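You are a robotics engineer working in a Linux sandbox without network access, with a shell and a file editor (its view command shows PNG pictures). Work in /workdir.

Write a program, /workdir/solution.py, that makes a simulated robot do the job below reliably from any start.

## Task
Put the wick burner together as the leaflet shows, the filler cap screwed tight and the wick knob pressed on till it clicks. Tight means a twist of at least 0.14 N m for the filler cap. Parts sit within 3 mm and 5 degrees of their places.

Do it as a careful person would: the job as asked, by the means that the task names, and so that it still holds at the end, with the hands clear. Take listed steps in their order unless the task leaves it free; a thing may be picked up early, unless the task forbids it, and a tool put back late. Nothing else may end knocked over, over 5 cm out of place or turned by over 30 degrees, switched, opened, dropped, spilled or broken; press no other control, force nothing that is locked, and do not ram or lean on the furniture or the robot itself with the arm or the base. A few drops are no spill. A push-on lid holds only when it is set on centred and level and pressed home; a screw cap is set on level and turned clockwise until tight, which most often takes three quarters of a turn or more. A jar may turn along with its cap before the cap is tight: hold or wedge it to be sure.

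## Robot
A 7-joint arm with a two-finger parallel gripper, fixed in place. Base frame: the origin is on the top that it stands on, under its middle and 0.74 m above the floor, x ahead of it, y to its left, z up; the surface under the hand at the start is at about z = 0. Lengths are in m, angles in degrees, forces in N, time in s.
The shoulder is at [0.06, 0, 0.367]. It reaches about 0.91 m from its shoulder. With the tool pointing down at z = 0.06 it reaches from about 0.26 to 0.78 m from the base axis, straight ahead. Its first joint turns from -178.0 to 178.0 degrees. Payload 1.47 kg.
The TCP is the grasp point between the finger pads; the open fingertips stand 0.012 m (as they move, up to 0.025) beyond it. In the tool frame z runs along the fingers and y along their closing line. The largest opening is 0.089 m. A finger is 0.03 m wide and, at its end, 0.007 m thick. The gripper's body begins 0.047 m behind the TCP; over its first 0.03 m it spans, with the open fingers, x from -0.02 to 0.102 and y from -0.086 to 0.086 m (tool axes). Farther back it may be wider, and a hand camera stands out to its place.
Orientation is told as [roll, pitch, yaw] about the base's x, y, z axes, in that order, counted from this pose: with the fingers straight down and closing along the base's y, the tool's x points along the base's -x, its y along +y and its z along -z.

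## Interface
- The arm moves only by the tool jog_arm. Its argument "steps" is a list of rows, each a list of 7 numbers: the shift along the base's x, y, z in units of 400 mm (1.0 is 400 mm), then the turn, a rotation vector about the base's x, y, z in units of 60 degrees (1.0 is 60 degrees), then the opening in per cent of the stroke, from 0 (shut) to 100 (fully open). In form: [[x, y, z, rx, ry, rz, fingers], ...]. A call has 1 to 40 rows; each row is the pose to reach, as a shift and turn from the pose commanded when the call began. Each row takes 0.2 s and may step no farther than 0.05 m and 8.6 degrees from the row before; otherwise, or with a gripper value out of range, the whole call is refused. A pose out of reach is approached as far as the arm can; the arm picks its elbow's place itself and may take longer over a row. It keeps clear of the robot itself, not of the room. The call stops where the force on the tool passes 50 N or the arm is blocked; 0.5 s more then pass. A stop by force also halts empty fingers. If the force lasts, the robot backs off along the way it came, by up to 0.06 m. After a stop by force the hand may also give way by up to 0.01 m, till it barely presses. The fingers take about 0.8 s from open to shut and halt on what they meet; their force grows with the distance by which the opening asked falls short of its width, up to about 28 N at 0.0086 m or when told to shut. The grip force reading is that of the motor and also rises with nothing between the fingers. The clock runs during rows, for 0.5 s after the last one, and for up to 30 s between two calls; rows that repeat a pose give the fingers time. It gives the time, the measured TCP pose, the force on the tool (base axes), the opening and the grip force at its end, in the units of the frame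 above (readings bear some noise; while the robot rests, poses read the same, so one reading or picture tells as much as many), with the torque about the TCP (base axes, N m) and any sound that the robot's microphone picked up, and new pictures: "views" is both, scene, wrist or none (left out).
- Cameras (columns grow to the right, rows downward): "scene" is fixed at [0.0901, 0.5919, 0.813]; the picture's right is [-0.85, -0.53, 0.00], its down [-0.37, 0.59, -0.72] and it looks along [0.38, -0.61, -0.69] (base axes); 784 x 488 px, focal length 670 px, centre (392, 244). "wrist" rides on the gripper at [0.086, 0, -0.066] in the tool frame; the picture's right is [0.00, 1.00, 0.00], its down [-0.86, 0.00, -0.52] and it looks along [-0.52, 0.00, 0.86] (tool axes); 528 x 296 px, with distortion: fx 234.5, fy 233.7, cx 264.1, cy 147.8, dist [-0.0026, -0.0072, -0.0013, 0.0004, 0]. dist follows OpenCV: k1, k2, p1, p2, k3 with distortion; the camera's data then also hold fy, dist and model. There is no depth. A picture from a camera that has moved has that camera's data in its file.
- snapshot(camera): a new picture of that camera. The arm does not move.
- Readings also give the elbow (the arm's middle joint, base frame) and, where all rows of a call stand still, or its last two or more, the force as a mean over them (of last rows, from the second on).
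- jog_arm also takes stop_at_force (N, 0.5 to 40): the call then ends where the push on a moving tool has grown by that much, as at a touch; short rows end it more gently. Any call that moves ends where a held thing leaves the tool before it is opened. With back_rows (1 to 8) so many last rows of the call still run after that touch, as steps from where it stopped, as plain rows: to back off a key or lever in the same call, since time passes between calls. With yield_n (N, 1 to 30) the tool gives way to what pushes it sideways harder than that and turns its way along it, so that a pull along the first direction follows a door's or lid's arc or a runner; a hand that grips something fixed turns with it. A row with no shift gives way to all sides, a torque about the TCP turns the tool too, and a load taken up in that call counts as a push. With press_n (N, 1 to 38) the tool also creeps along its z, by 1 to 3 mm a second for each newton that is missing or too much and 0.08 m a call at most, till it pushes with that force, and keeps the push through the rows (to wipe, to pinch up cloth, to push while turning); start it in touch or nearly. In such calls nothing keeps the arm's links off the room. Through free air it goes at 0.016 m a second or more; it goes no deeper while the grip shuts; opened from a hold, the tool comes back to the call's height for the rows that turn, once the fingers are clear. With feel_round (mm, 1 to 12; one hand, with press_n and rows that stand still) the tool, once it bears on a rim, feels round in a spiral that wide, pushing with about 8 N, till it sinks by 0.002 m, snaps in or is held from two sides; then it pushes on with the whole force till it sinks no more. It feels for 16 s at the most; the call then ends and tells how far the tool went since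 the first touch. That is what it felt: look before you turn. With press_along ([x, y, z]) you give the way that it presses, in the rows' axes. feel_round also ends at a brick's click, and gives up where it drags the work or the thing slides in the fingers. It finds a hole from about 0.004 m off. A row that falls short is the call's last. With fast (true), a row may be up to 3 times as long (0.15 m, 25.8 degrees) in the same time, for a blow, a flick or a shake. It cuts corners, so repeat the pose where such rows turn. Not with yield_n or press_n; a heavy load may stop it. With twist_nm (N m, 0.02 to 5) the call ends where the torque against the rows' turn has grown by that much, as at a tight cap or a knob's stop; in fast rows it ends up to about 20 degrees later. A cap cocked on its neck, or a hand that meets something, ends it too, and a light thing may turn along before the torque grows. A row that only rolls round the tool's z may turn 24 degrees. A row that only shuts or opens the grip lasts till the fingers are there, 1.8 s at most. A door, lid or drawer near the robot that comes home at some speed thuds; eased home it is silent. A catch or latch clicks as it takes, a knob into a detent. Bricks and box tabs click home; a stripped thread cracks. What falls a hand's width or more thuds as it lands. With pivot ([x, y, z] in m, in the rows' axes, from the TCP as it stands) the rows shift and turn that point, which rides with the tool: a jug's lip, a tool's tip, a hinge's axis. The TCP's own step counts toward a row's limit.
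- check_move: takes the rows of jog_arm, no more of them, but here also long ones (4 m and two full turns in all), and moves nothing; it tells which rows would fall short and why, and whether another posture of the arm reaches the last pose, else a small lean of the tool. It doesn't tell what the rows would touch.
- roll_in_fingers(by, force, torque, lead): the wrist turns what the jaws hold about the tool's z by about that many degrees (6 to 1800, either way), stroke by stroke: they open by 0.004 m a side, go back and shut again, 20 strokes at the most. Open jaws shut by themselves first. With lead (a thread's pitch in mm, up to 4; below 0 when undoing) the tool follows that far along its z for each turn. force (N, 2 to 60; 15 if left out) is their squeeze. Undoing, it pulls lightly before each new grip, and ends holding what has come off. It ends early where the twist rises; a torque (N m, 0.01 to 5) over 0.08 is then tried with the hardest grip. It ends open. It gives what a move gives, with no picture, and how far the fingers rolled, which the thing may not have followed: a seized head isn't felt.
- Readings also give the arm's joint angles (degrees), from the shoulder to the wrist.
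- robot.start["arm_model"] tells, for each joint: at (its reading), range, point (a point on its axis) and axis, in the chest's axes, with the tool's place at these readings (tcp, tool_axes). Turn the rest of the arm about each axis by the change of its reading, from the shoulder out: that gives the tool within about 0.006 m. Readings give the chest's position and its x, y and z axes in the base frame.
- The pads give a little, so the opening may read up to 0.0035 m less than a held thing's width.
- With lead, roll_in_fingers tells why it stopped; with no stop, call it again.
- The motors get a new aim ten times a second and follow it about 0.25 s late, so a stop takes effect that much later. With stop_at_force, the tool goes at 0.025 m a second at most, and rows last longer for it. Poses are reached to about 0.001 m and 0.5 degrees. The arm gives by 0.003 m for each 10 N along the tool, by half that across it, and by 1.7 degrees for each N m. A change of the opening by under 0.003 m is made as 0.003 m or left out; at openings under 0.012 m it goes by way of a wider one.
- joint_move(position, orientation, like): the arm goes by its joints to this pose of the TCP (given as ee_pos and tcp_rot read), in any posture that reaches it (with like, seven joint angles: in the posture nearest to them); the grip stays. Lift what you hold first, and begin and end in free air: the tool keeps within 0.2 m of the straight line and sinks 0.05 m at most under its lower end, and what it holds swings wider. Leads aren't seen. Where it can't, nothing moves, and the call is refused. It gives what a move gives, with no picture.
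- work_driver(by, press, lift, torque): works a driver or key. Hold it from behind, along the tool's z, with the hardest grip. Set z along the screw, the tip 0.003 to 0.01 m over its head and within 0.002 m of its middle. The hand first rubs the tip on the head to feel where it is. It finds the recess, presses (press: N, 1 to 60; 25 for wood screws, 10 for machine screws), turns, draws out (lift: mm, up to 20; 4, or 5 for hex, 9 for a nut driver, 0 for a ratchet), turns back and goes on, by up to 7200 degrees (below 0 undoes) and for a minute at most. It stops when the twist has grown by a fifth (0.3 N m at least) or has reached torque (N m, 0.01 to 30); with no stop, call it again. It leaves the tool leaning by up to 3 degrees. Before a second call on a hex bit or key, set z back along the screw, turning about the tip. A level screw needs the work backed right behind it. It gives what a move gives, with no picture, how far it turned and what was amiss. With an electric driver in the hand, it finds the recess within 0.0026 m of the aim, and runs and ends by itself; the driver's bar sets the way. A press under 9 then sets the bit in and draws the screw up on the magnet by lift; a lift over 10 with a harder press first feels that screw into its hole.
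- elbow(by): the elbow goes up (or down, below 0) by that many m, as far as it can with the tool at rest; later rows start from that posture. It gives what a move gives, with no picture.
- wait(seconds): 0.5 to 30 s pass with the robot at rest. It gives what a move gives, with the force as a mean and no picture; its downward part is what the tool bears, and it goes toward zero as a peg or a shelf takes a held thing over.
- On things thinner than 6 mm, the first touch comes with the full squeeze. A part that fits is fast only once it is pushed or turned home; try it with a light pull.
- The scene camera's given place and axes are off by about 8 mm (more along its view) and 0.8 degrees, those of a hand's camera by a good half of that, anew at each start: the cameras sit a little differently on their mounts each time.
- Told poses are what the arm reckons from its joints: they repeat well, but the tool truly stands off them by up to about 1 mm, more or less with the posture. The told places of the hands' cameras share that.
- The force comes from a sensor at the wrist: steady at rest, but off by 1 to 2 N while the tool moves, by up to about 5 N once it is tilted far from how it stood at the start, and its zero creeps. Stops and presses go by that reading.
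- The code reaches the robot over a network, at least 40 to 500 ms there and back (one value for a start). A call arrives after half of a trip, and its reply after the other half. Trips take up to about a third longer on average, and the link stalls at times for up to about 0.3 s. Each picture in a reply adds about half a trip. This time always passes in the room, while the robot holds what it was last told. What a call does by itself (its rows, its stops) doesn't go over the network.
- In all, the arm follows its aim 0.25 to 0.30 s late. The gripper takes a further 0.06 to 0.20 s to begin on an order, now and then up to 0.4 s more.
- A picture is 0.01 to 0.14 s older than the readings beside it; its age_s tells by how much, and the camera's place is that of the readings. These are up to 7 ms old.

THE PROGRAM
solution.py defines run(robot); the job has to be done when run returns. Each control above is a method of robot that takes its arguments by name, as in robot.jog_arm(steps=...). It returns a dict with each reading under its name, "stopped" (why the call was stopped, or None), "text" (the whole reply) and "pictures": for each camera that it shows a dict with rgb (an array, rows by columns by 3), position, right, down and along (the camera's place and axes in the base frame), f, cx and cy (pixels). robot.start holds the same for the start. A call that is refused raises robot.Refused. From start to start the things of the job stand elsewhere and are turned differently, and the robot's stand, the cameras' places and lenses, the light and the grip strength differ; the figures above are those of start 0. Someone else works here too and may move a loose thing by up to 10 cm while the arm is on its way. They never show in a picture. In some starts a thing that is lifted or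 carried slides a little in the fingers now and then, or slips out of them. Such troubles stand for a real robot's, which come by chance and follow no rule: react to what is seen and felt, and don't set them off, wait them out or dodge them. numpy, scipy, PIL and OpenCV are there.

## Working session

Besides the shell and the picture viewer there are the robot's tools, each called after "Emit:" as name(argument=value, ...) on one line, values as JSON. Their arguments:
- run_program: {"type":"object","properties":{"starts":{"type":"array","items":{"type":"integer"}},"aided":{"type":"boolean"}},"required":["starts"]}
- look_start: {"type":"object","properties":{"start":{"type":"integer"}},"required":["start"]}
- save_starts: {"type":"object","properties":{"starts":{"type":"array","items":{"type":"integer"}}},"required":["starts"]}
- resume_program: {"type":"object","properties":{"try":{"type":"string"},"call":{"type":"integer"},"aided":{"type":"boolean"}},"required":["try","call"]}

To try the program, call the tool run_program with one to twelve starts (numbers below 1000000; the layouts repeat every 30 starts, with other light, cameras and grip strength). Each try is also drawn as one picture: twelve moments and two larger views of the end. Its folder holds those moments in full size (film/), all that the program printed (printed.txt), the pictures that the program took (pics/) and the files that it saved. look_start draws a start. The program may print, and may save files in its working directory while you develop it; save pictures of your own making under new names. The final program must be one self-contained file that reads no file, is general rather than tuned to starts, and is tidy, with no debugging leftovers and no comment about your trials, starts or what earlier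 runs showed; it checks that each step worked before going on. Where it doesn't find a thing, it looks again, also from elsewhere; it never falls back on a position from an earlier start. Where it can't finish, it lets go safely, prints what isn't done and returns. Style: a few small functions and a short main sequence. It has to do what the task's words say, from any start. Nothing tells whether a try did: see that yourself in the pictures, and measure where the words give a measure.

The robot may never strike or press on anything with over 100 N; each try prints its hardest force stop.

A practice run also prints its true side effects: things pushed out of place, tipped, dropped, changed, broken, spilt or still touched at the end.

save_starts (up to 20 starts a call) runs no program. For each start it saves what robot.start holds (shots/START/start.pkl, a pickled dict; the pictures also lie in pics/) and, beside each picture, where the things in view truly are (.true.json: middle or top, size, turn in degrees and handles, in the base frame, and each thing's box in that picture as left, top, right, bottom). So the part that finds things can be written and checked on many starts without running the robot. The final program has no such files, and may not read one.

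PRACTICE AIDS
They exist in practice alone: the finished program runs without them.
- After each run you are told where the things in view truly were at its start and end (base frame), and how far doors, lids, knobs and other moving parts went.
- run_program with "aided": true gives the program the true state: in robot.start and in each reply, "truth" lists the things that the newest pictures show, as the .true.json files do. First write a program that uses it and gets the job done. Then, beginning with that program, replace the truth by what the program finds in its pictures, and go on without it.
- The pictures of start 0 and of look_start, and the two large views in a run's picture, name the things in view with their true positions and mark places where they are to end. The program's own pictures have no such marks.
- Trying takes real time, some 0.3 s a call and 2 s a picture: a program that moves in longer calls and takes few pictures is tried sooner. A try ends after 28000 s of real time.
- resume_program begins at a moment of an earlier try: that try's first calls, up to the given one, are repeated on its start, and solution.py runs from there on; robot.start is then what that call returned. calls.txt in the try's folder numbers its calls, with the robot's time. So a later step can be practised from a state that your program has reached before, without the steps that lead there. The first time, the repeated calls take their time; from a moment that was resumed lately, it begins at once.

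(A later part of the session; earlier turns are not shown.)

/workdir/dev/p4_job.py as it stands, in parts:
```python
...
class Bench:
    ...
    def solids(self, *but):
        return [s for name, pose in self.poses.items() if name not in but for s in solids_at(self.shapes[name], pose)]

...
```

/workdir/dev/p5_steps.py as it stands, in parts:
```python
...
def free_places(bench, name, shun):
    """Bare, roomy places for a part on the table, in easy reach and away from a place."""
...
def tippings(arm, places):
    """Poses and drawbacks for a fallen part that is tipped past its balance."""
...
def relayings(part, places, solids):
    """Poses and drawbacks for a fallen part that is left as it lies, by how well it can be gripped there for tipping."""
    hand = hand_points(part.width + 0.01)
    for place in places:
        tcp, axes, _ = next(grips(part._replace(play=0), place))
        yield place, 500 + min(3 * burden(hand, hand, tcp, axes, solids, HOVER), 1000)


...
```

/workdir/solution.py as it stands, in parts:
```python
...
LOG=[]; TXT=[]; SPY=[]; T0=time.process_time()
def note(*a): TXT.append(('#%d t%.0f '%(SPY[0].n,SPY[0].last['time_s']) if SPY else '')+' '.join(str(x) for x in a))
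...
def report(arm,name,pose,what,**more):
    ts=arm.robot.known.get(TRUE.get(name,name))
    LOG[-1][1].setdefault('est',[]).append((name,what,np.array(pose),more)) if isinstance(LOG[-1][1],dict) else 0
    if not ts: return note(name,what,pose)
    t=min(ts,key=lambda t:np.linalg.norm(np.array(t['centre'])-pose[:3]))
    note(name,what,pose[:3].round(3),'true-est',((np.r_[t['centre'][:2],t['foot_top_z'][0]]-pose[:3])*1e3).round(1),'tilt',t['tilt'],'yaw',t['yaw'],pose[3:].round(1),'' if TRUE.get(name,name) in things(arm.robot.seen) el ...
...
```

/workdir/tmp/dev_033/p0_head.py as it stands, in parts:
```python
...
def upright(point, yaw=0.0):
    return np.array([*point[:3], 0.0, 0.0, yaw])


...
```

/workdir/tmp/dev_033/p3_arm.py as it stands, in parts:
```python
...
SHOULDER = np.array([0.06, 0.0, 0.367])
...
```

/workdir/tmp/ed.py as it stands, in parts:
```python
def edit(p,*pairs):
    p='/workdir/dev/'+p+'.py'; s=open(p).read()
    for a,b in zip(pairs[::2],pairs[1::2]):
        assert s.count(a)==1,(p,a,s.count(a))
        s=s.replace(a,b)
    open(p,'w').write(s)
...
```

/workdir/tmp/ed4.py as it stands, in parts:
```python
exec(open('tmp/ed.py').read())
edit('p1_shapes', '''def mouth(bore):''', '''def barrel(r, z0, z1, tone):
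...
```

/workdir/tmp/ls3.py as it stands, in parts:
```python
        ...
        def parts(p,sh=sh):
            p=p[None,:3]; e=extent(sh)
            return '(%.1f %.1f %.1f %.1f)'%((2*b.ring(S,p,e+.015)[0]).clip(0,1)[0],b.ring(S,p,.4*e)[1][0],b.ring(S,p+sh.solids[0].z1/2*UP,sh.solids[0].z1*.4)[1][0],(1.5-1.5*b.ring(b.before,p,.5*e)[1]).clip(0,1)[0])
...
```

```bash
cd /workdir && cat dev/p4_job.py
```

```text
# ---------------------------------------------------------------- the bench

SEEN = 0.27
HOVER = 0.08
REACH = 0.93
LEANS = (-34, -28, -22, -15, -8, 0, 8, 16, 24, 30, 35, 40)


def extent(shape):
    return max(apart(s.at, UP) + s.r for s in shape.solids)


class Bench:
    """What is known of the table: the things' shapes and poses, its first and latest pictures and its hue."""

    def __init__(self):
        self.shapes = {"tank": TANK, "leaflet": LEAFLET, "wick holder": HOLDER}
        self.shapes.update((name, part.shape) for name, part in PARTS.items())
        self.parts, self.holes, self.poses, self.upset = dict(PARTS), dict(zip(WICKS, HOLES)), {}, set()
        self.before, self.shots, self.hue = [], [], None

    @property
    def tank(self):
        return self.poses["tank"]

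    @property
    def outward(self):
        return bearing(self.tank[:3] - SHOULDER)

    def on_tank(self, seat):
        return upright(placed(seat[:3], self.tank), self.tank[5] + seat[5])

    def solids(self, *but):
        return [s for name, pose in self.poses.items() if name not in but for s in solids_at(self.shapes[name], pose)]

    def put(self, name, pose):
        """Notes where a thing is. The wicks that are left in their holes go with the holder."""
        self.poses[name] = pose
        if name == "wick holder":
            self.poses.update((wick, upright(placed(hole, pose))) for wick, hole in self.holes.items())
        elif name in self.holes and apart(pose, placed(self.holes[name], self.poses["wick holder"])) > 0.012:
            del self.holes[name]

    def lose(self, name, place):
        """Notes that a part has come down at a place, whichever way up."""
        self.put(name, upright(place[:3] * [1, 1, 0], self.poses[name][5]))
        self.upset.add(name)

    def join(self, name, seat, distinct):
        """Makes a part one with the tank. Its edges, if distinct, help to find the tank from then on."""
        tank, shape = self.shapes["tank"], self.shapes.pop(name)
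        self.shapes["tank"] = tank._replace(solids=tank.solids + solids_at(shape, seat),
                                            edges=tank.edges + [moved(edge, seat) for edge in shape.edges if distinct])
        del self.poses[name]
        self.upset.discard(name)

    def ring(self, shots, places, radius):
        """The shares of a ring round each place that show as bare table and as something else."""
        bare, shown = np.zeros((2, len(places)))
        for shot in shots:
            pixels = shot.project(places[:, None] + polar(radius, np.arange(0, 360, 20)))
            bare += (shot.shows(pixels) & (np.linalg.norm(shot.hue(pixels) - self.hue, axis=-1) < 0.08)).sum(1)
            shown += shot.shows(pixels).sum(1)
        return np.array([bare, shown - bare]) / (shown + 2)

    def cleared(self, shots, name, near, span=0.0):
        """The pictures with all other things round a place masked."""
        own = self.holes if name == "wick holder" else ()
        others = [s for s in self.solids(name, *own) if apart(s.at, near) < span + 0.35]
        return [shot.without([s._replace(r=s.r + 0.002, bore=0) for s in others]) for shot in shots]

    def seek(self, name, shots, near, span, swing=180):
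        """The match and the pose of a thing with bare table round it. An upset part must be where nothing else was."""
        def merit(places):
            share = (2 * self.ring(shots, places, extent(shape) + 0.015)[0]).clip(0, 1)
            if name == "wick holder" or shape.rough and name in self.upset:
                height = shape.solids[0].z1
                share *= (2 * self.ring(shots, places + 0.5 * height * UP, 0.4 * height)[1]).clip(0, 1)
            if name in self.upset:
                share *= (1.5 - 1.5 * self.ring(self.before, places, 0.5 * extent(shape))[1]).clip(0, 1)
            return share * (apart(places, SHOULDER) < REACH)

        shots, near, found = self.cleared(shots, name, near, span), near * [1, 1, 0, 0, 0, 1], []
        parts = [PARTS[name], *FALLEN.get(name, [])[:1]] if name in self.upset else []
        for shape in [part.shape for part in parts] or [self.shapes[name]]:
            found.append(find(shape, shots, near, span, merit, 180 if parts else swing))
        return max(found, key=first)


# ---------------------------------------------------------------- choosing where the hand goes

def hand_points(gap):
    return np.vstack([box_points(box, 0.006) for box in finger_boxes(gap) + BODY])


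def hull_points(shape):
    return np.vstack([s.at + polar(s.r, np.arange(0, 360, 30), z) for s in shape.solids for z in (s.z0, s.z1)])


def clearance(points, solids, least=0.02):
    """The least distance from the points to the solids, taken as reaching down to the table."""
    low, high = points.min(0), points.max(0)
    for s in solids:
        if s.z1 + least > low[2] and apart(s.at, s.at.clip(low, high)) < s.r + least:
            radius = apart(points, s.at)
            gaps = np.array([np.maximum(radius - s.r, s.bore - radius if s.bore else -1), points[:, 2] - s.z1])
            least = min(least, np.linalg.norm(gaps.clip(0), axis=0).min())
    return least


def strain(tcp, axes, hover):
    """How awkward it is to come down to a hand pose. The arm sways where its shoulder and wrist are both straight."""
    twist, lean = abs(twist_of(tcp, axes)), lean_of(axes)
    if lean < 20 or axes[2, 0] < 0:
        allowed = twist < (155 if lean < 20 else 80)
    else:
        allowed = 135 < twist < 165 or twist < 80 and apart(tcp, SHOULDER) > 0.6
    if not allowed:
        return np.inf
    shoulder, elbow, wrist = np.transpose([posture(tcp + h * way_up(axes), axes)[0] for h in np.linspace(0, hover, 4)])
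    if elbow.min() < 29 or elbow.max() > 174:
        return np.inf
    sway, cramp = max(0, 25 - np.hypot(shoulder, wrist).min()), max(0, -35 - shoulder.min())
    return lean * (2 + np.sin(np.radians(twist))) + 0.03 * twist + 2 * (sway + cramp)


def room_for(hand, tcp, axes, solids):
    """How near the hand's points or the forearm come to the solids or the table."""
    points = tcp + hand @ axes.T
    forearm = clearance(posture(tcp, axes)[1], solids, 0.08) - 0.045
    return min(clearance(points, solids), forearm, 4 * points[:, 2].min())


def burden(hand, laden, tcp, axes, solids, hover):
    """How awkward and how tight it is to come down to a hand pose, with the hand's points alone and with its load's."""
    cost = strain(tcp, axes, hover)
    room = room_for(hand, tcp, axes, solids) if cost < np.inf else 0
    for share in (1, 0.65, 0.4, 0.2):
        if room > 0.001 and lean_of(axes) > 20:
            room = min(room, room_for(laden, tcp + share * hover * way_up(axes), axes, solids))
    return cost + 0.08 / (room + 0.001) if room > 0.001 else np.inf


def approach(arm, options, gap, solids, hover=0.0):
    """Takes the hand to above the best pose in reach: easy, roomy, untried, with no drawback. Returns its number."""
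    if abs(arm.reply["joint angles"][2]) > 45:
        arm.home(outward_of(arm.tcp, arm.axes))
    hand, ranked = hand_points(gap), []
    laden = np.vstack([hand, placed(hull_points(arm.part.shape), arm.hold)]) if arm.part else hand
    for number, (tcp, axes, *drawback) in enumerate(options):
        tries = sum(np.linalg.norm(tcp - at) < 0.08 and axes[:, 0] @ way > 0.7 for at, way in arm.tried)
        cost = burden(hand, laden, tcp, axes, solids, hover) + sum(drawback) + 10 * tries
        if cost < np.inf:
            ranked.append((cost, number))
    for cost, number in sorted(ranked)[:150]:
        tcp, axes, *_ = options[number]
        above = tcp + hover * way_up(axes)
        if arm.reaches(arm.route(above, axes) + [(tcp - 0.007 * way_up(axes), axes)]) and arm.travel(above, axes):
            arm.tried.append((tcp, axes[:, 0]))
            note("chose #%d of %d twist %.0f lean %.0f room %.1f posture %s" % (sorted(ranked).index((cost, number)), len(ranked), twist_of(tcp, axes), np.degrees(np.arcsin(axes[2, 0])), 1e3 * room_for(hand, tcp, axes, solids), np.round(posture(tcp, axes)[0])), np.round(arm.reply["joint angles"])) #DBG
            return number
    raise Blocked("the hand cannot get there")


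def grips(part, pose):
    """The hand poses that would grip a part, with their drawbacks.

    A grip should be central and, on a part that is to be tipped, leaning well to the side that is to rise.
    """
    for way in part.ways:
        for heading in pose[5] + way + np.array([90, -90] if part.wall else [90]):
            for lean in (-34, 35) if part.wall and part.brink else LEANS:
                axes, slope = attitude(heading, lean), np.sin(np.radians(lean))
                leverage = abs(lean) if len(part.ends) > 1 else -lean * np.cos(np.radians(way))
                drawback = 8 * max(0, 34 - leverage) + 2 * max(0, lean) if part.ends else 0
                for off in np.unique([-part.play, 0, part.play]):
                    middle = polar(part.wall, pose[5] + way, part.tip + 0.015 * abs(slope))
                    middle += polar(part.ahead * slope + off, heading)
                    yield pose[:3] + middle - fingertip(part.width) * axes[:, 2], axes, drawback + 200 * bool(off)


# ---------------------------------------------------------------- finding the things

def find_tank(arm, rough):
    """Looks for the tank with the hand camera, first at its rough place and then round about."""
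    for swing in (0, 30, -30, 60, -60, 90, -90):
        heading = bearing(rough - SHOULDER) + swing
        near = PLINTH.at + polar(np.clip(apart(rough, SHOULDER), 0.35, 0.6), heading)
        shot = arm.view(*facing(near, heading, 10, 0.42))
        _, drum = find(DRUM, [shot], upright(near), 0.25)
        _, tank = find(TANK, [shot], drum, 0.01)
        if match(TANK, refine(TANK, tank, [shot], LOOSE), [shot])[0] > 0.45:
            return tank
    raise Trouble("the tank is not to be seen")


def calibrate(arm, tank):
    """Finds how the hand camera sits on its mount from views round the tank. Returns the tank's pose."""
    marks = np.vstack([TUBES + 0.08 * UP, POSTS + 0.06 * UP, POSTS + 0.15 * UP])
    outward, views = bearing(tank[:3] - SHOULDER), []

    def misfit(x):
        points = placed(marks, upright([x[0], x[1], 0], x[2]))
        return np.concatenate([(shot.project(points, x[3:]) - pixels).ravel() for shot, pixels in views]
                              + [x[3:6] / 0.003, x[6:] / 0.2])

    for heading, lean in 3 * [(0, 0), (40, 30), (110, 5), (-35, 35), (-100, -5)]:
        arm.robot.tag = "calibrate" #DBG
        shot = arm.view(*facing(tank[:3] + 0.075 * UP, outward + heading, lean, 0.26))
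        _, drum = find(DRUM, [shot], tank, 0.12)
        _, seen = find(TANK, [shot], upright(drum, tank[5]), 0.01, swing=30)
        fit = refine(TANK, seen, [shot], LOOSE, (6, 4, 2.5, 1.5, 1.5))
        note("view %.2f" % match(TANK, fit, [shot])[0], fit) #DBG
        if apart(seen, tank) > 0.012:
            tank, views = seen, []
        if match(TANK, fit, [shot])[0] > 0.5:
            views.append((shot, shot.project(placed(marks, fit))))
            x = least_squares(misfit, np.r_[tank[[0, 1, 5]], arm.mount]).x
            tank, arm.mount[:] = upright([x[0], x[1], 0], x[2]), x[3:]
        if len(views) == 5:
            note("calibrated", x, np.abs(misfit(x)[:-6]).max()) #DBG
            turned = [upright(tank, tank[5] + yaw) for yaw in (0, 120, 240)]
            return max(turned, key=lambda pose: match(TANK, pose, [shot for shot, _ in views])[0])
    raise Trouble("the tank is not to be made out")


def scan(arm, bench, swing=0):
    """Takes pictures of the whole table."""
    arm.robot.tag = "scan" #DBG
    bench.shots = []
    for out, heading, lean in ((-0.24, -75, 8), (-0.24, 75, 8), (0, 0, 20), (0.25, 0, 32), (0.2, -50, 20)):
        point = bench.tank[:3] + polar(out, bench.outward)
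        bench.shots.append(arm.view(*facing(point, bench.outward + heading + swing, lean, 0.45)))


def look_at(arm, bench, name, headings=range(0, 360, 30), leans=(-15, 0, 15, 30), distance=None):
    """A picture of a thing with nothing in the way, not even what the hand holds."""
    point, solids = bench.poses[name][:3], bench.solids(name)
    aside = np.copysign(0.13, arm.hold[1]) if arm.part else 0
    views = [facing(point + polar(aside, heading - 90), heading, lean, distance or arm.high + 0.1)
             for heading in bench.outward + np.array(headings) for lean in ((0,) if arm.part else leans)]
    clear = [(tcp, axes) for tcp, axes in views
             if not hidden(point[None] + 0.025 * UP, tcp + axes @ LENS, solids + [PLINTH], 0.02)[0]] or views
    arm.robot.tag = name + " above" #DBG
    approach(arm, clear, arm.opening, solids)
    return arm.shot()


def examine(arm, bench, name):
    """Looks at a part from all round to tell whether it stands on its foot, lies on its side or stands on its head."""
    near, size, shots, fits = bench.poses[name], extent(FALLEN[name][0].shape), [], []
    for side in range(-120, 121, 60):
        with suppress(Blocked):
            shots.append(look_at(arm, bench, name, (side - 20, side, side + 20), (-19,), 0.12 + 2.5 * size))
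    shots = bench.cleared(shots or [look_at(arm, bench, name)], name, near)
    for part in (PARTS[name], *FALLEN[name]):
        _, pose = find(part.shape, shots, near, size)
        for way in (pose, upright(pose, pose[5] + 180)):
            hole = match(part.hole, way, shots, slack=0.0005)[0] - SEEN if part.hole else 0
            fits.append((match(part.shape, way, shots)[0] + max(hole, -0.01), way, part))
    score, pose, part = max(fits, key=first)
    note("examined", len(shots), [round(float(f[0]), 2) for f in fits]) #DBG
    report(arm, name, pose, "examined " + ("lying" if part.shape.period > 1 else "inverted" if part.brink else "standing")) #DBG
    bench.parts[name], bench.shapes[name], bench.poses[name] = part, part.shape, pose
    return score > SEEN


def locate(arm, bench, name):
    """Finds a thing where it was last seen or, failing that, anywhere on the table. Returns a picture of it."""
    swing = 45 if name in bench.poses else 180
    for attempt in range(4):
        if attempt > 1:
            scan(arm, bench, 25 * (-1) ** attempt)
        if attempt > 1 or name not in bench.poses:
            score, bench.poses[name] = bench.seek(name, bench.shots, bench.tank, 0.6, swing)
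            report(arm, name, bench.poses[name], "scan %.2f" % score) #DBG
        shot, upset = look_at(arm, bench, name), name in bench.upset
        score, pose = bench.seek(name, [shot], bench.poses[name], 0.006, 20)
        if score < 1.5 * SEEN or swing > 45 or upset:
            better, elsewhere = bench.seek(name, [shot], bench.poses[name], 0.3 if upset else 0.13, swing)
            if better > score + 0.03:
                score, pose = better, elsewhere
        report(arm, name, pose, "above %.2f" % score) #DBG
        if score > (1.4 if upset and attempt < 2 else 1) * SEEN:
            bench.put(name, pose)
            if not upset or name not in FALLEN or examine(arm, bench, name):
                bench.upset.discard(name)
                return shot
        elif name in PARTS and swing == 45:
            bench.upset.add(name)
    if swing > 45:
        del bench.poses[name]
    raise Trouble(f"the {name} is not to be seen")


def check_others(bench, shot, name):
    """Follows any other thing that the picture shows to have left its place."""
    for other, pose in list(bench.poses.items()):
        middle = pose[None, :3] + 0.005 * UP
        if other in (name, "leaflet", *WICKS, *bench.upset) or not shot.shows(shot.project(middle[None])).all() \
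                or hidden(middle, shot.camera()[0], bench.solids(other) + [PLINTH], 0.015)[0]:
            continue
        if match(bench.shapes[other], pose, [shot], slack=0.002)[0] < SEEN / 2:
            score, found = bench.seek(other, [shot], pose, 0.11, 45)
            note("check", other, "%.2f" % score, found - pose) #DBG
            if score > 1.3 * SEEN:
                bench.put(other, found)


def survey(arm, bench):
    """Finds the tank, the leaflet and all the parts."""
    _, rough = find(DRUM, [Shot(arm.robot.start["pictures"]["scene"])], upright(polar(0.35, 0)), 0.72)
    arm.home(np.clip(bearing(rough[:3] - SHOULDER), -90, 90))
    bench.put("tank", calibrate(arm, find_tank(arm, rough[:3])))
    report(arm, "tank", bench.tank, "calibrated") #DBG
    LOG.append(("mount", arm.mount.copy())) #DBG
    scan(arm, bench)
    rings = [shot.project(bench.tank[:3] + polar(0.16, np.arange(0, 360, 3))[None]) for shot in bench.shots]
    bench.hue = np.median(np.vstack([shot.hue(ring)[shot.shows(ring)] for shot, ring in zip(bench.shots, rings)]), 0)
    score, leaflet = find(SHEET, [shot.without(bench.solids()) for shot in bench.shots], bench.tank, 0.5)
    report(arm, "leaflet", leaflet, "%.2f" % score) #DBG
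    if score > SEEN / 2:
        bench.put("leaflet", leaflet)
    for name in ("wind shield", "filler cap", "pan support", "flame spreader", "wick holder", "wide sleeve",
                 "narrow sleeve", "wick knob"):
        arm.tried.clear()
        with suppress(Trouble):
            locate(arm, bench, name)
    bench.before = [shot.without(bench.solids()) for shot in bench.shots]
```

```bash
cd /workdir && cat dev/p5_steps.py
```

```text
# ---------------------------------------------------------------- the steps

def draw_near(arm, bench, name):
    """Hooks the shut fingertips into a ring that lies too far off and draws it towards the robot."""
    def hooking(shift, lean):
        axes = attitude(gap + 180, lean)
        return pose[:3] + shift + polar(0.045, gap, 0.004 + 0.015 * abs(axes[2, 0])) - fingertip(0) * axes[:, 2], axes

    pose, solids = bench.poses[name], bench.solids(name)
    pulls = polar(apart(pose, SHOULDER) - 0.67, bearing(SHOULDER - pose[:3]) + np.array([0, 15, -15, 30, -30]))
    pull = max(pulls, key=lambda pull: clearance(np.linspace(pose[:3], pose[:3] + pull, 5), solids, 0.11))
    gap = bearing(pull) + wrap(pose[5] + 30 - bearing(pull), 60)
    arm.opening = 0
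    tcp, axes = hooking(0, LEANS[approach(arm, [hooking(0, lean) for lean in LEANS], 0, solids, 0.04)])
    if arm.move(tcp, axes, pace=0.004, stop_at_force=4):
        arm.touch(*hooking(pull, 0), force=10)
    note("drawn", arm.tcp - tcp, arm.reply["force"]) #DBG
    bench.put(name, pose + upright((arm.tcp - tcp) * [1, 1, 0]))
    arm.move(arm.tcp - 0.008 * pull / np.linalg.norm(pull))
    arm.move(arm.tcp + 0.04 * UP, pace=0.008)


def reach_for(arm, part, pose, solids):
    """Takes the open hand to above a part. Returns the part as it is to be gripped, the hold and its drawback."""
    options, arm.opening = list(grips(part, pose)), part.width + 0.01
    try:
        tcp, axes, drawback = options[approach(arm, options, arm.opening, solids, HOVER)]
    except Blocked:
        if not part.awry:
            raise
        return reach_for(arm, part.awry, pose, solids)
    return part, in_hand(tcp, axes, pose), drawback


def grasp(arm, part, pose, hold):
    """Comes down round a part, shuts the fingers on it and lifts it."""
    tcp, axes = hand_for(hold, pose)
    arm.move(tcp + 0.035 * way_up(axes), axes)
    arm.touch(tcp, axes)
    if apart(arm.tcp, tcp) > 0.007 or arm.tcp[2] > tcp[2] + 0.004:
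        raise Trouble("the fingers do not get round it")
    arm.hold = in_hand(arm.tcp, arm.axes, pose)
    arm.hold[1] = hold[1]
    arm.set_opening(0)
    note("gap", arm.reply["finger_gap"], arm.reply["force"]) #DBG
    if not -part.give < arm.reply["finger_gap"] - part.width < 0.004:
        raise Trouble("the grip missed")
    arm.part = part._replace(width=arm.reply["finger_gap"])
    arm.move(tcp + 0.03 * way_up(axes), axes, pace=0.008)
    arm.move(tcp + HOVER * way_up(axes), axes, rest=1)
    check_hold(arm, "lifted") #DBG


def pick(arm, bench, name):
    """Finds a part and picks it up. Tells whether the grip will do for fitting it."""
    thing = "wick holder" if name in bench.holes else name
    check_others(bench, locate(arm, bench, thing), thing)
    if name == "pan support" and apart(bench.poses[name], SHOULDER) > 0.73:
        draw_near(arm, bench, name)
        locate(arm, bench, name)
    part, hold, drawback = reach_for(arm, bench.parts[name], bench.poses[name], bench.solids(name, thing))
    arm.robot.tag = name + " look" #DBG
    score, pose = spot(part.shape, [arm.shot()], bench.poses[name], 0.008, 0 if part.brink else 8)
    report(arm, name, pose, "look %.2f drawback %.0f width %.0f" % (score, drawback, 1e3 * part.width)) #DBG
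    if score > SEEN:
        bench.put(name, pose)
        bench.upset.discard(name)
    elif not part.brink:
        if name in bench.upset:
            del bench.holes[name]
        raise Trouble("it is not where it was")
    grasp(arm, part, bench.poses[name], hold)
    return not part.brink and (name in WICKS or lean_of(arm.axes) < 17 and not drawback)


def neighbour(bench, name):
    """The loose part that leaves the hand the least room at a part."""
    hand, options = hand_points(PARTS[name].width + 0.01), grips(bench.parts[name], bench.poses[name])
    ranked = sorted(((strain(tcp, axes, HOVER) + drawback, tcp, axes) for tcp, axes, drawback in options), key=first)
    easy = [grip for cost, *grip in ranked[:50] if cost < np.inf]
    overlaps = {other: sum(room_for(hand, *grip, solids_at(bench.shapes[other], pose)) < 0.003 for grip in easy)
                for other, pose in bench.poses.items() if other in PARTS and other not in (name, *WICKS)}
    if not any(overlaps.values()):
        raise Trouble("it is out of reach")
    return max(overlaps, key=overlaps.get)


def carry(arm, bench, places, rise):
    """Carries the held part to above the best of some poses, each with its drawback. Returns its number."""
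    options = [(*hand_for(arm.hold, pose + upright(0.002 * UP)), drawback) for pose, drawback in places]
    return approach(arm, options, arm.part.width + 0.006, bench.solids(arm.part.name), rise + HOVER)


def lower(arm, pose, rise):
    """Lowers the held part towards a pose until it bears. Returns how far above the pose it is then."""
    tcp, axes = hand_for(arm.hold, pose)
    arm.move(tcp + (rise + 0.003) * way_up(axes), axes, pace=0.004, rest=1, stop_at_force=4)
    arm.touch(tcp - 0.008 * UP, axes, pace=0.001)
    note("foot above seat %.1f" % (1e3 * (arm.carried[2] - pose[2])), arm.reply["force"]) #DBG
    return arm.carried[2] - pose[2]


def settle(arm, pose, rise):
    """Lowers the held part onto its seat, dabbing round about while it only meets the ledge that is rise above it.

    The ledge seems higher if the part has slid down in the fingers.
    """
    ledge, middle = rise, np.zeros(3)
    for shift in (middle, *polar(0.0016, range(0, 360, 60)), middle, *polar(0.003, range(0, 360, 45)), middle):
        height = lower(arm, pose + upright(shift), ledge)
        if -0.005 < height < ledge - 0.6 * rise:
            return
        if not 0 < height < rise + 0.009:
            break
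        ledge = max(ledge, height)
        arm.move(arm.tcp + (ledge + 0.003 - height) * UP, pace=0.008)
    raise Trouble("it does not meet its seat")


def release(arm):
    arm.set_opening(arm.part.width + 0.006)
    arm.move(arm.tcp + 0.03 * way_up(arm.axes), pace=0.008)


def free_places(bench, name, shun):
    """Bare, roomy places for a part on the table, in easy reach and away from a place."""
    radius, solids = extent(bench.shapes[name]), bench.solids(name)
    grid = polar(*np.meshgrid(np.arange(0.3, 0.73, 0.03), bench.outward + np.arange(-80, 80, 2))).reshape(-1, 3)
    places, shots = SHOULDER * [1, 1, 0] + grid, [shot.without(solids) for shot in bench.shots]
    bare = np.minimum(*(bench.ring(shots, places, ring)[0] for ring in (radius / 2, radius + 0.025)))
    places = places[(bare > 0.75) & (apart(places, shun) > radius + 0.18)]
    rooms = np.array([clearance(place[None], solids, radius + 0.05) - radius for place in places])
    rooms[bench.ring(shots, places, radius + 0.07)[0] < 0.8] *= 0.6
    places = places[rooms > min(0.045, 0.7 * rooms.max(initial=0.02))]
    return places[::len(places) // 60 + 1]


def tippings(arm, places):
    """Poses and drawbacks for a fallen part that is tipped past its balance."""
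    part, line = arm.part, turn(arm.hold[3:])[1]
    middle = hull_points(part.shape).mean(0)
    least = np.degrees(np.arctan2(part.brink, middle[2])) + 18
    for tilt in np.copysign(1, line[0]) * np.outer(part.ends, np.arange(90, min(least, 89), -8)).ravel():
        for place in places:
            axes, height = turn(place[3:]) @ turn(tilt * line), part.brink * np.sin(np.radians(abs(tilt)))
            yield np.r_[(place[:3] - axes @ middle)[:2], height, angles(axes)], 5 * (90 - abs(tilt))


def relayings(part, places, solids):
    """Poses and drawbacks for a fallen part that is left as it lies, by how well it can be gripped there for tipping."""
    hand = hand_points(part.width + 0.01)
    for place in places:
        tcp, axes, _ = next(grips(part._replace(play=0), place))
        yield place, 500 + min(3 * burden(hand, hand, tcp, axes, solids, HOVER), 1000)


def set_aside(arm, bench, shun):
    """Stands the held part on the table away from a place, or else where it came from. A fallen part is turned up."""
    name, down = arm.part.name, arm.part.brink
    places = [upright(at, yaw) for at in free_places(bench, name, SHOULDER if down else shun) for yaw in range(0, 360, 20)]
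    options = [*tippings(arm, places), *relayings(bench.parts[name], places, bench.solids(name))] if down \
        else [(place, 0) for place in places]
    options.append((bench.poses[name], 2000))
    pose, _ = options[carry(arm, bench, options, 0)]
    note("aside at", pose) #DBG
    check_hold(arm, "aside") #DBG
    if not -0.012 < lower(arm, pose, 0.012) < 0.015:
        raise Trouble("it does not stand on the table")
    (bench.lose if down else bench.put)(name, pose)
    release(arm)


def fetch(arm, bench, name):
    """Gets a part freshly into a nearly upright hand, moving what is in the way."""
    for _ in range(6):
        if arm.part:
            set_aside(arm, bench, bench.poses[name])
        arm.home(bench.outward)
        try:
            if pick(arm, bench, name):
                return
        except Blocked:
            pick(arm, bench, neighbour(bench, name))
    raise Trouble("there is no good grip")


def sight_tank(arm, bench, shot):
    """Takes the tank's exact pose from a picture."""
    score, tank = spot(bench.shapes["tank"], [shot], bench.tank, 0.004, 12)
    report(arm, "tank", tank, "sighted %.2f" % score) #DBG
    if score < 0.7 * SEEN:
        raise Trouble("the tank is not where it was")
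    bench.put("tank", tank)


def aim(arm, bench):
    """Looks at the tank from over a seat, and at the pan support in the hand, which may have swung in the fingers."""
    arm.robot.tag = arm.part.name + " hover" #DBG
    shot = arm.shot(whole=True)
    report(arm, arm.part.name, arm.carried, "hover by grip", hold=arm.hold.copy()) #DBG
    if arm.part.name == "pan support":
        pose = refine(arm.part.shape, arm.carried, [shot], LOOSE, (12, 8, 6, 4, 2.5, 1.5, 1.5))
        note("refit", match(arm.part.shape, pose, [shot]), match(arm.part.shape, arm.carried, [shot])) #DBG
        if match(arm.part.shape, pose, [shot]) > match(arm.part.shape, arm.carried, [shot]):
            arm.hold = in_hand(arm.tcp, arm.axes, pose)
        report(arm, arm.part.name, arm.carried, "hover by sight") #DBG
    sight_tank(arm, bench, shot.without(arm.part.shape.solids, arm.carried))


def place(arm, bench, name):
    """Fetches a part, sets it on its seat and lets go."""
    fetch(arm, bench, name)
    part, rise = arm.part, arm.part.ledge - arm.part.seat[2]
    locate(arm, bench, "tank")
    seats = [upright(part.seat, yaw) for yaw in part.ways]
    seat = seats[carry(arm, bench, [(bench.on_tank(seat), 0) for seat in seats], rise + 0.01)]
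    aim(arm, bench)
    pose = bench.on_tank(seat)
    tcp, axes = hand_for(arm.hold, pose)
    arm.move(tcp + max(rise + 0.02, 0.115 - seat[2]) * UP, axes, pace=0.015, rest=1)
    check_hold(arm, "close") #DBG
    settle(arm, pose, rise)
    bench.put(name, pose)
    release(arm)
    arm.move(arm.tcp + 0.06 * UP, rest=1)
    arm.robot.tag = name + " placed" #DBG


def stroke(arm, end):
    """Turns the gripped cap clockwise to a heading. Tells whether it is tight."""
    rest = arm.reply["ft_torque"][2]
    if arm.move(arm.tcp, attitude(end), twist_nm=0.15, press_n=4):
        return False
    for _ in range(min(int(wrap(heading_of(arm.axes) - end - 90) + 90) // 2, 12)):
        arm.jog([(arm.tcp, turn(-2 * UP) @ arm.axes)] * 3)
        note("twist %.0f %.3f" % (heading_of(arm.axes), arm.reply["ft_torque"][2] - rest)) #DBG
        if arm.reply["ft_torque"][2] - rest > 0.2:
            return True
    return False


def screw_tight(arm, bench, name):
    """Turns the cap in strokes through the widest sector that the posts leave the hand."""
    sight_tank(arm, bench, arm.shot().without(CAP.solids, bench.poses[name]))
    tcp = placed(NECK, bench.tank) + (0.063 + fingertip(0.03)) * UP
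    hand, solids = hand_points(0.037), bench.solids(name)
    free = [heading for heading in bench.outward + np.arange(-150, 151, 5)
            if clearance(tcp + hand @ attitude(heading).T, solids) > 0.005]
    end, *_, start = max(np.split(free, np.flatnonzero(np.diff(free) > 6) + 1), key=len)
    note("sector", start - bench.outward, end - bench.outward) #DBG
    arm.opening = 0.037
    arm.travel(tcp + 0.02 * UP, attitude(start))
    if not arm.touch(tcp, attitude(start)):
        raise Trouble("the fingers do not get round it")
    for turned in np.arange(0, 2000, start - end):
        arm.set_opening(0)
        if abs(arm.reply["finger_gap"] - 0.03) > 0.004:
            raise Lost(name, tcp)
        tight = stroke(arm, end)
        arm.set_opening(0.037)
        if tight:
            note("tight after", turned) #DBG
            bench.parts[name] = PARTS[name]._replace(seat=PARTS[name].seat - THREAD * UP)
            return arm.follow([(tcp + rise * UP, arm.axes) for rise in (0.01, 0.02, 0.09)], rest=1)
        arm.move(tcp, attitude(start), rest=1)
    raise Trouble("it does not get tight")


def press_home(arm, bench, name):
    """Presses on the knob with the shut fingertips, ever harder, until it clicks."""
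    sight_tank(arm, bench, arm.shot())
    top = placed(SPINDLE, bench.tank) + (0.08 + fingertip(0)) * UP
    arm.set_opening(0)
    approach(arm, [(top, attitude(heading)) for heading in range(0, 360, 10)], 0, bench.solids(name), 0.03)
    axes = attitude(heading_of(arm.axes))
    arm.move(top + 0.012 * UP, axes, pace=0.015, rest=1)
    rest = arm.reply["force"][2]
    arm.touch(top - 0.005 * UP, axes, pace=0.001)
    note("knob top %.1f" % (1e3 * (arm.tcp[2] - top[2]))) #DBG
    if arm.tcp[2] < top[2] - 0.0045:
        raise Lost(name, top)
    for _ in range(20):
        if "snap" in arm.reply["text"] or arm.reply["force"][2] - rest > 47:
            break
        arm.jog([(arm.tcp - 0.0012 * UP, arm.axes)] * 2)
    clicked = "snap" in arm.reply["text"]
    note("pressed", clicked, arm.reply["force"], 1e3 * (arm.tcp[2] - top[2])) #DBG
    arm.follow([(top + rise * UP, axes) for rise in (0.005, 0.01, 0.08)], rest=1)
    if not clicked:
        raise Trouble("it does not click")


def inspect(arm, bench, name):
    """Checks that a part shows on its seat, if need be from higher up, and makes it one with the tank."""
    arm.robot.tag = name + " done" #DBG
    shape, seat = bench.shapes[name], upright(bench.parts[name].seat)
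    for look in (arm.shot, lambda: locate(arm, bench, "tank")):
        shot = look()
        sight_tank(arm, bench, shot.without(shape.solids, bench.on_tank(seat)))
        score, seen = spot(FITTED.get(name, shape), [shot], bench.on_tank(seat), 0.004)
        report(arm, name, seen, "done %.2f off %.1f" % (score, 1e3 * apart(seen, bench.on_tank(seat)))) #DBG
        if score > 2 * SEEN and name not in FITTED:
            return bench.join(name, upright((seen - bench.tank)[:3] @ turn(bench.tank[3:])), True)
        if score > 0.7 * SEEN:
            return bench.join(name, seat, False)
    raise Lost(name, seen)


def back_off(arm):
    """Lets go of anything but a carried part and draws the hand back."""
    if not arm.part:
        arm.set_opening(arm.opening or min(arm.reply["finger_gap"] + 0.007, STROKE))
    if arm.tcp[2] < HIGH - 0.06:
        arm.move(arm.tcp + 0.06 * way_up(arm.axes), pace=0.008)


def fit(arm, bench, name):
    """Takes a part through its steps, backing off and trying again after any trouble."""
    steps, done = [place, *{"filler cap": [screw_tight], "wick knob": [press_home]}.get(name, []), inspect], 0
    arm.tried.clear()
    for attempt in range(8):
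        try:
            if attempt:
                back_off(arm)
            for other in {"tank"} if done else bench.upset - {name}:
                locate(arm, bench, other)
            for step in steps[done:]:
                step(arm, bench, name)
                done += 1
            return
        except (Trouble, arm.robot.Refused) as trouble:
            print(f"{name}: {trouble}")
            note("TROUBLE", name, trouble) #DBG
            arm.robot.tag = name + " trouble"; arm.shot(); report(arm, name, bench.poses.get(name, np.zeros(6)), "trouble") #DBG
            if isinstance(trouble, Lost):
                bench.lose(trouble.name, trouble.place)
                done = 0
            elif not done and (attempt > 1 or bench.parts[name].brink):
                bench.upset.add(name)
    raise Trouble(f"the {name} could not be fitted")


def withdraw(arm, bench):
    """Puts down anything that the hand still holds and takes the hand clear."""
    with suppress(Trouble, arm.robot.Refused):
        back_off(arm)
        if arm.part:
            set_aside(arm, bench, SHOULDER)
    with suppress(Trouble, arm.robot.Refused):
        if arm.part:
            arm.touch(arm.tcp - arm.tcp[2] * UP, arm.axes)
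            release(arm)
        arm.home(outward_of(arm.tcp, arm.axes))
```

```bash
cd /workdir && cat build.sh && cat tmp/chk.py && ls && ls tries 2>/dev/null | tail -5; awk 'length>120 && !/#DBG/' dev/p*.py
```

```text
#!/bin/sh
cd /workdir; cat dev/p0_head.py dev/p1_shapes.py dev/p1b_parts.py dev/p2_vision.py dev/p3_arm.py dev/p4_job.py dev/p5_steps.py dev/devlog.py dev/${1:-main}.py > solution.py; python -m pyflakes solution.py 2>/dev/null; python -c "exec(open('/workdir/solution.py').read())"
import sys,glob,re; sys.path.insert(0,'/workdir/tmp')
from sv import *
for d in sorted(glob.glob('/workdir/runs/%s_*'%sys.argv[1])):
    run=d.split('/')[-1]; L=load(run); P=[r for t,r in L if isinstance(r,dict) and r.get('truth')]
    E={}; tank=None
    for r in P:
        K=things(r)
        if 'stove tank' in K: tank=upright([*K['stove tank'][0]['centre'][:2],0],K['stove tank'][0]['yaw']-90)
        for n,p in PARTS.items():
            seat=placed(p.seat,tank); ts=K.get(TRUE.get(n,n),[])
            if n in WICKS: ts=[t for t in ts if apart(t['centre'],seat)<.012 and t['centre'][2]>.07]
            if ts:
                t=ts[0]; off=apart(t['centre'],seat)
                if n=='pan support': off=apart(t['centre'],placed([-.0065,0,0],tank))
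                E[n]=(1e3*off,1e3*(t['foot_top_z'][0]-p.seat[2]+(.006 if n=='filler cap' else 0)),min(t['tilt'],180-t['tilt']))
    N=open(d+'/notes.txt').read()
    tw=[float(x) for x in re.findall(r'twist -?\d+ (-?\d\.\d+)\n',N)]
    print(run[9:],len(E),'max off %.1f'%max(e[0] for e in E.values()),'dz %.0f..%.0f'%(min(e[1] for e in E.values()),max(e[1] for e in E.values())),'tilt',max(e[2] for e in E.values()),'twist',tw[-1:] ,re.findall(r'tight after (\S+)',N),re.findall(r'pressed (\w+)',N),[(n,np.round(e,1).tolist()) for n,e in E.items() if e[0]>2 or abs(e[1])>1.5 or e[2]>2],re.findall(r'cpu \d+',N))
build.sh
dev
pics
runs
shots
solution.py
start0
tmp
    """Poses and drawbacks for a fallen part that is left as it lies, by how well it can be gripped there for tipping."""
    places = [upright(at, yaw) for at in free_places(bench, name, SHOULDER if down else shun) for yaw in range(0, 360, 20)]
```

```bash
cd /workdir && python - <<'E'
exec(open('tmp/ed.py').read())
edit('p5_steps','''    """Poses and drawbacks for a fallen part that is left as it lies, by how well it can be gripped there for tipping."""''','''    """Poses and drawbacks for a fallen part that is left as it lies, by how well it can then be gripped."""''')
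edit('p5_steps','''    places = [upright(at, yaw) for at in free_places(bench, name, SHOULDER if down else shun) for yaw in range(0, 360, 20)]
    options = [*tippings(arm, places), *relayings(bench.parts[name], places, bench.solids(name))] if down \\
        else [(place, 0) for place in places]
    options.append((bench.poses[name], 2000))
''','''    spots = free_places(bench, name, SHOULDER if down else shun)
    places = [upright(at, yaw) for at in spots for yaw in range(0, 360, 20)]
    if down:
        options = [*tippings(arm, places), *relayings(bench.parts[name], places, bench.solids(name))]
    else:
        options = [(place, 0) for place in places]
    options.append((bench.poses[name], 2000))
''')
E
cat > final.sh <<'E'
#!/bin/sh
# the finished program: no debugging lines
cd /workdir; cat dev/p0_head.py dev/p1_shapes.py dev/p1b_parts.py dev/p2_vision.py dev/p3_arm.py dev/p4_job.py dev/p5_steps.py dev/main.py | grep -v '#DBG' > solution.py
python -m pyflakes solution.py 2>/dev/null; python -c "exec(open('/workdir/solution.py').read())"; wc solution.py; grep -n 'note(\|report(\|check_hold\|LOG\|\.tag' solution.py; awk 'length>120' solution.py
E
chmod +x final.sh; ./final.sh; tail -30 solution.py
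```

```text
 1333  8351 64174 solution.py
                bench.lose(trouble.name, trouble.place)
                done = 0
            elif not done and (attempt > 1 or bench.parts[name].brink):
                bench.upset.add(name)
    raise Trouble(f"the {name} could not be fitted")


def withdraw(arm, bench):
    """Puts down anything that the hand still holds and takes the hand clear."""
    with suppress(Trouble, arm.robot.Refused):
        back_off(arm)
        if arm.part:
            set_aside(arm, bench, SHOULDER)
    with suppress(Trouble, arm.robot.Refused):
        if arm.part:
            arm.touch(arm.tcp - arm.tcp[2] * UP, arm.axes)
            release(arm)
        arm.home(outward_of(arm.tcp, arm.axes))


def run(robot):
    arm, bench, left = Arm(robot), Bench(), list(PARTS)
    try:
        survey(arm, bench)
        while left:
            fit(arm, bench, left[0])
            left.pop(0)
    except (Trouble, robot.Refused) as trouble:
        print(f"Not done: {', '.join(left)} ({trouble})")
    withdraw(arm, bench)
```

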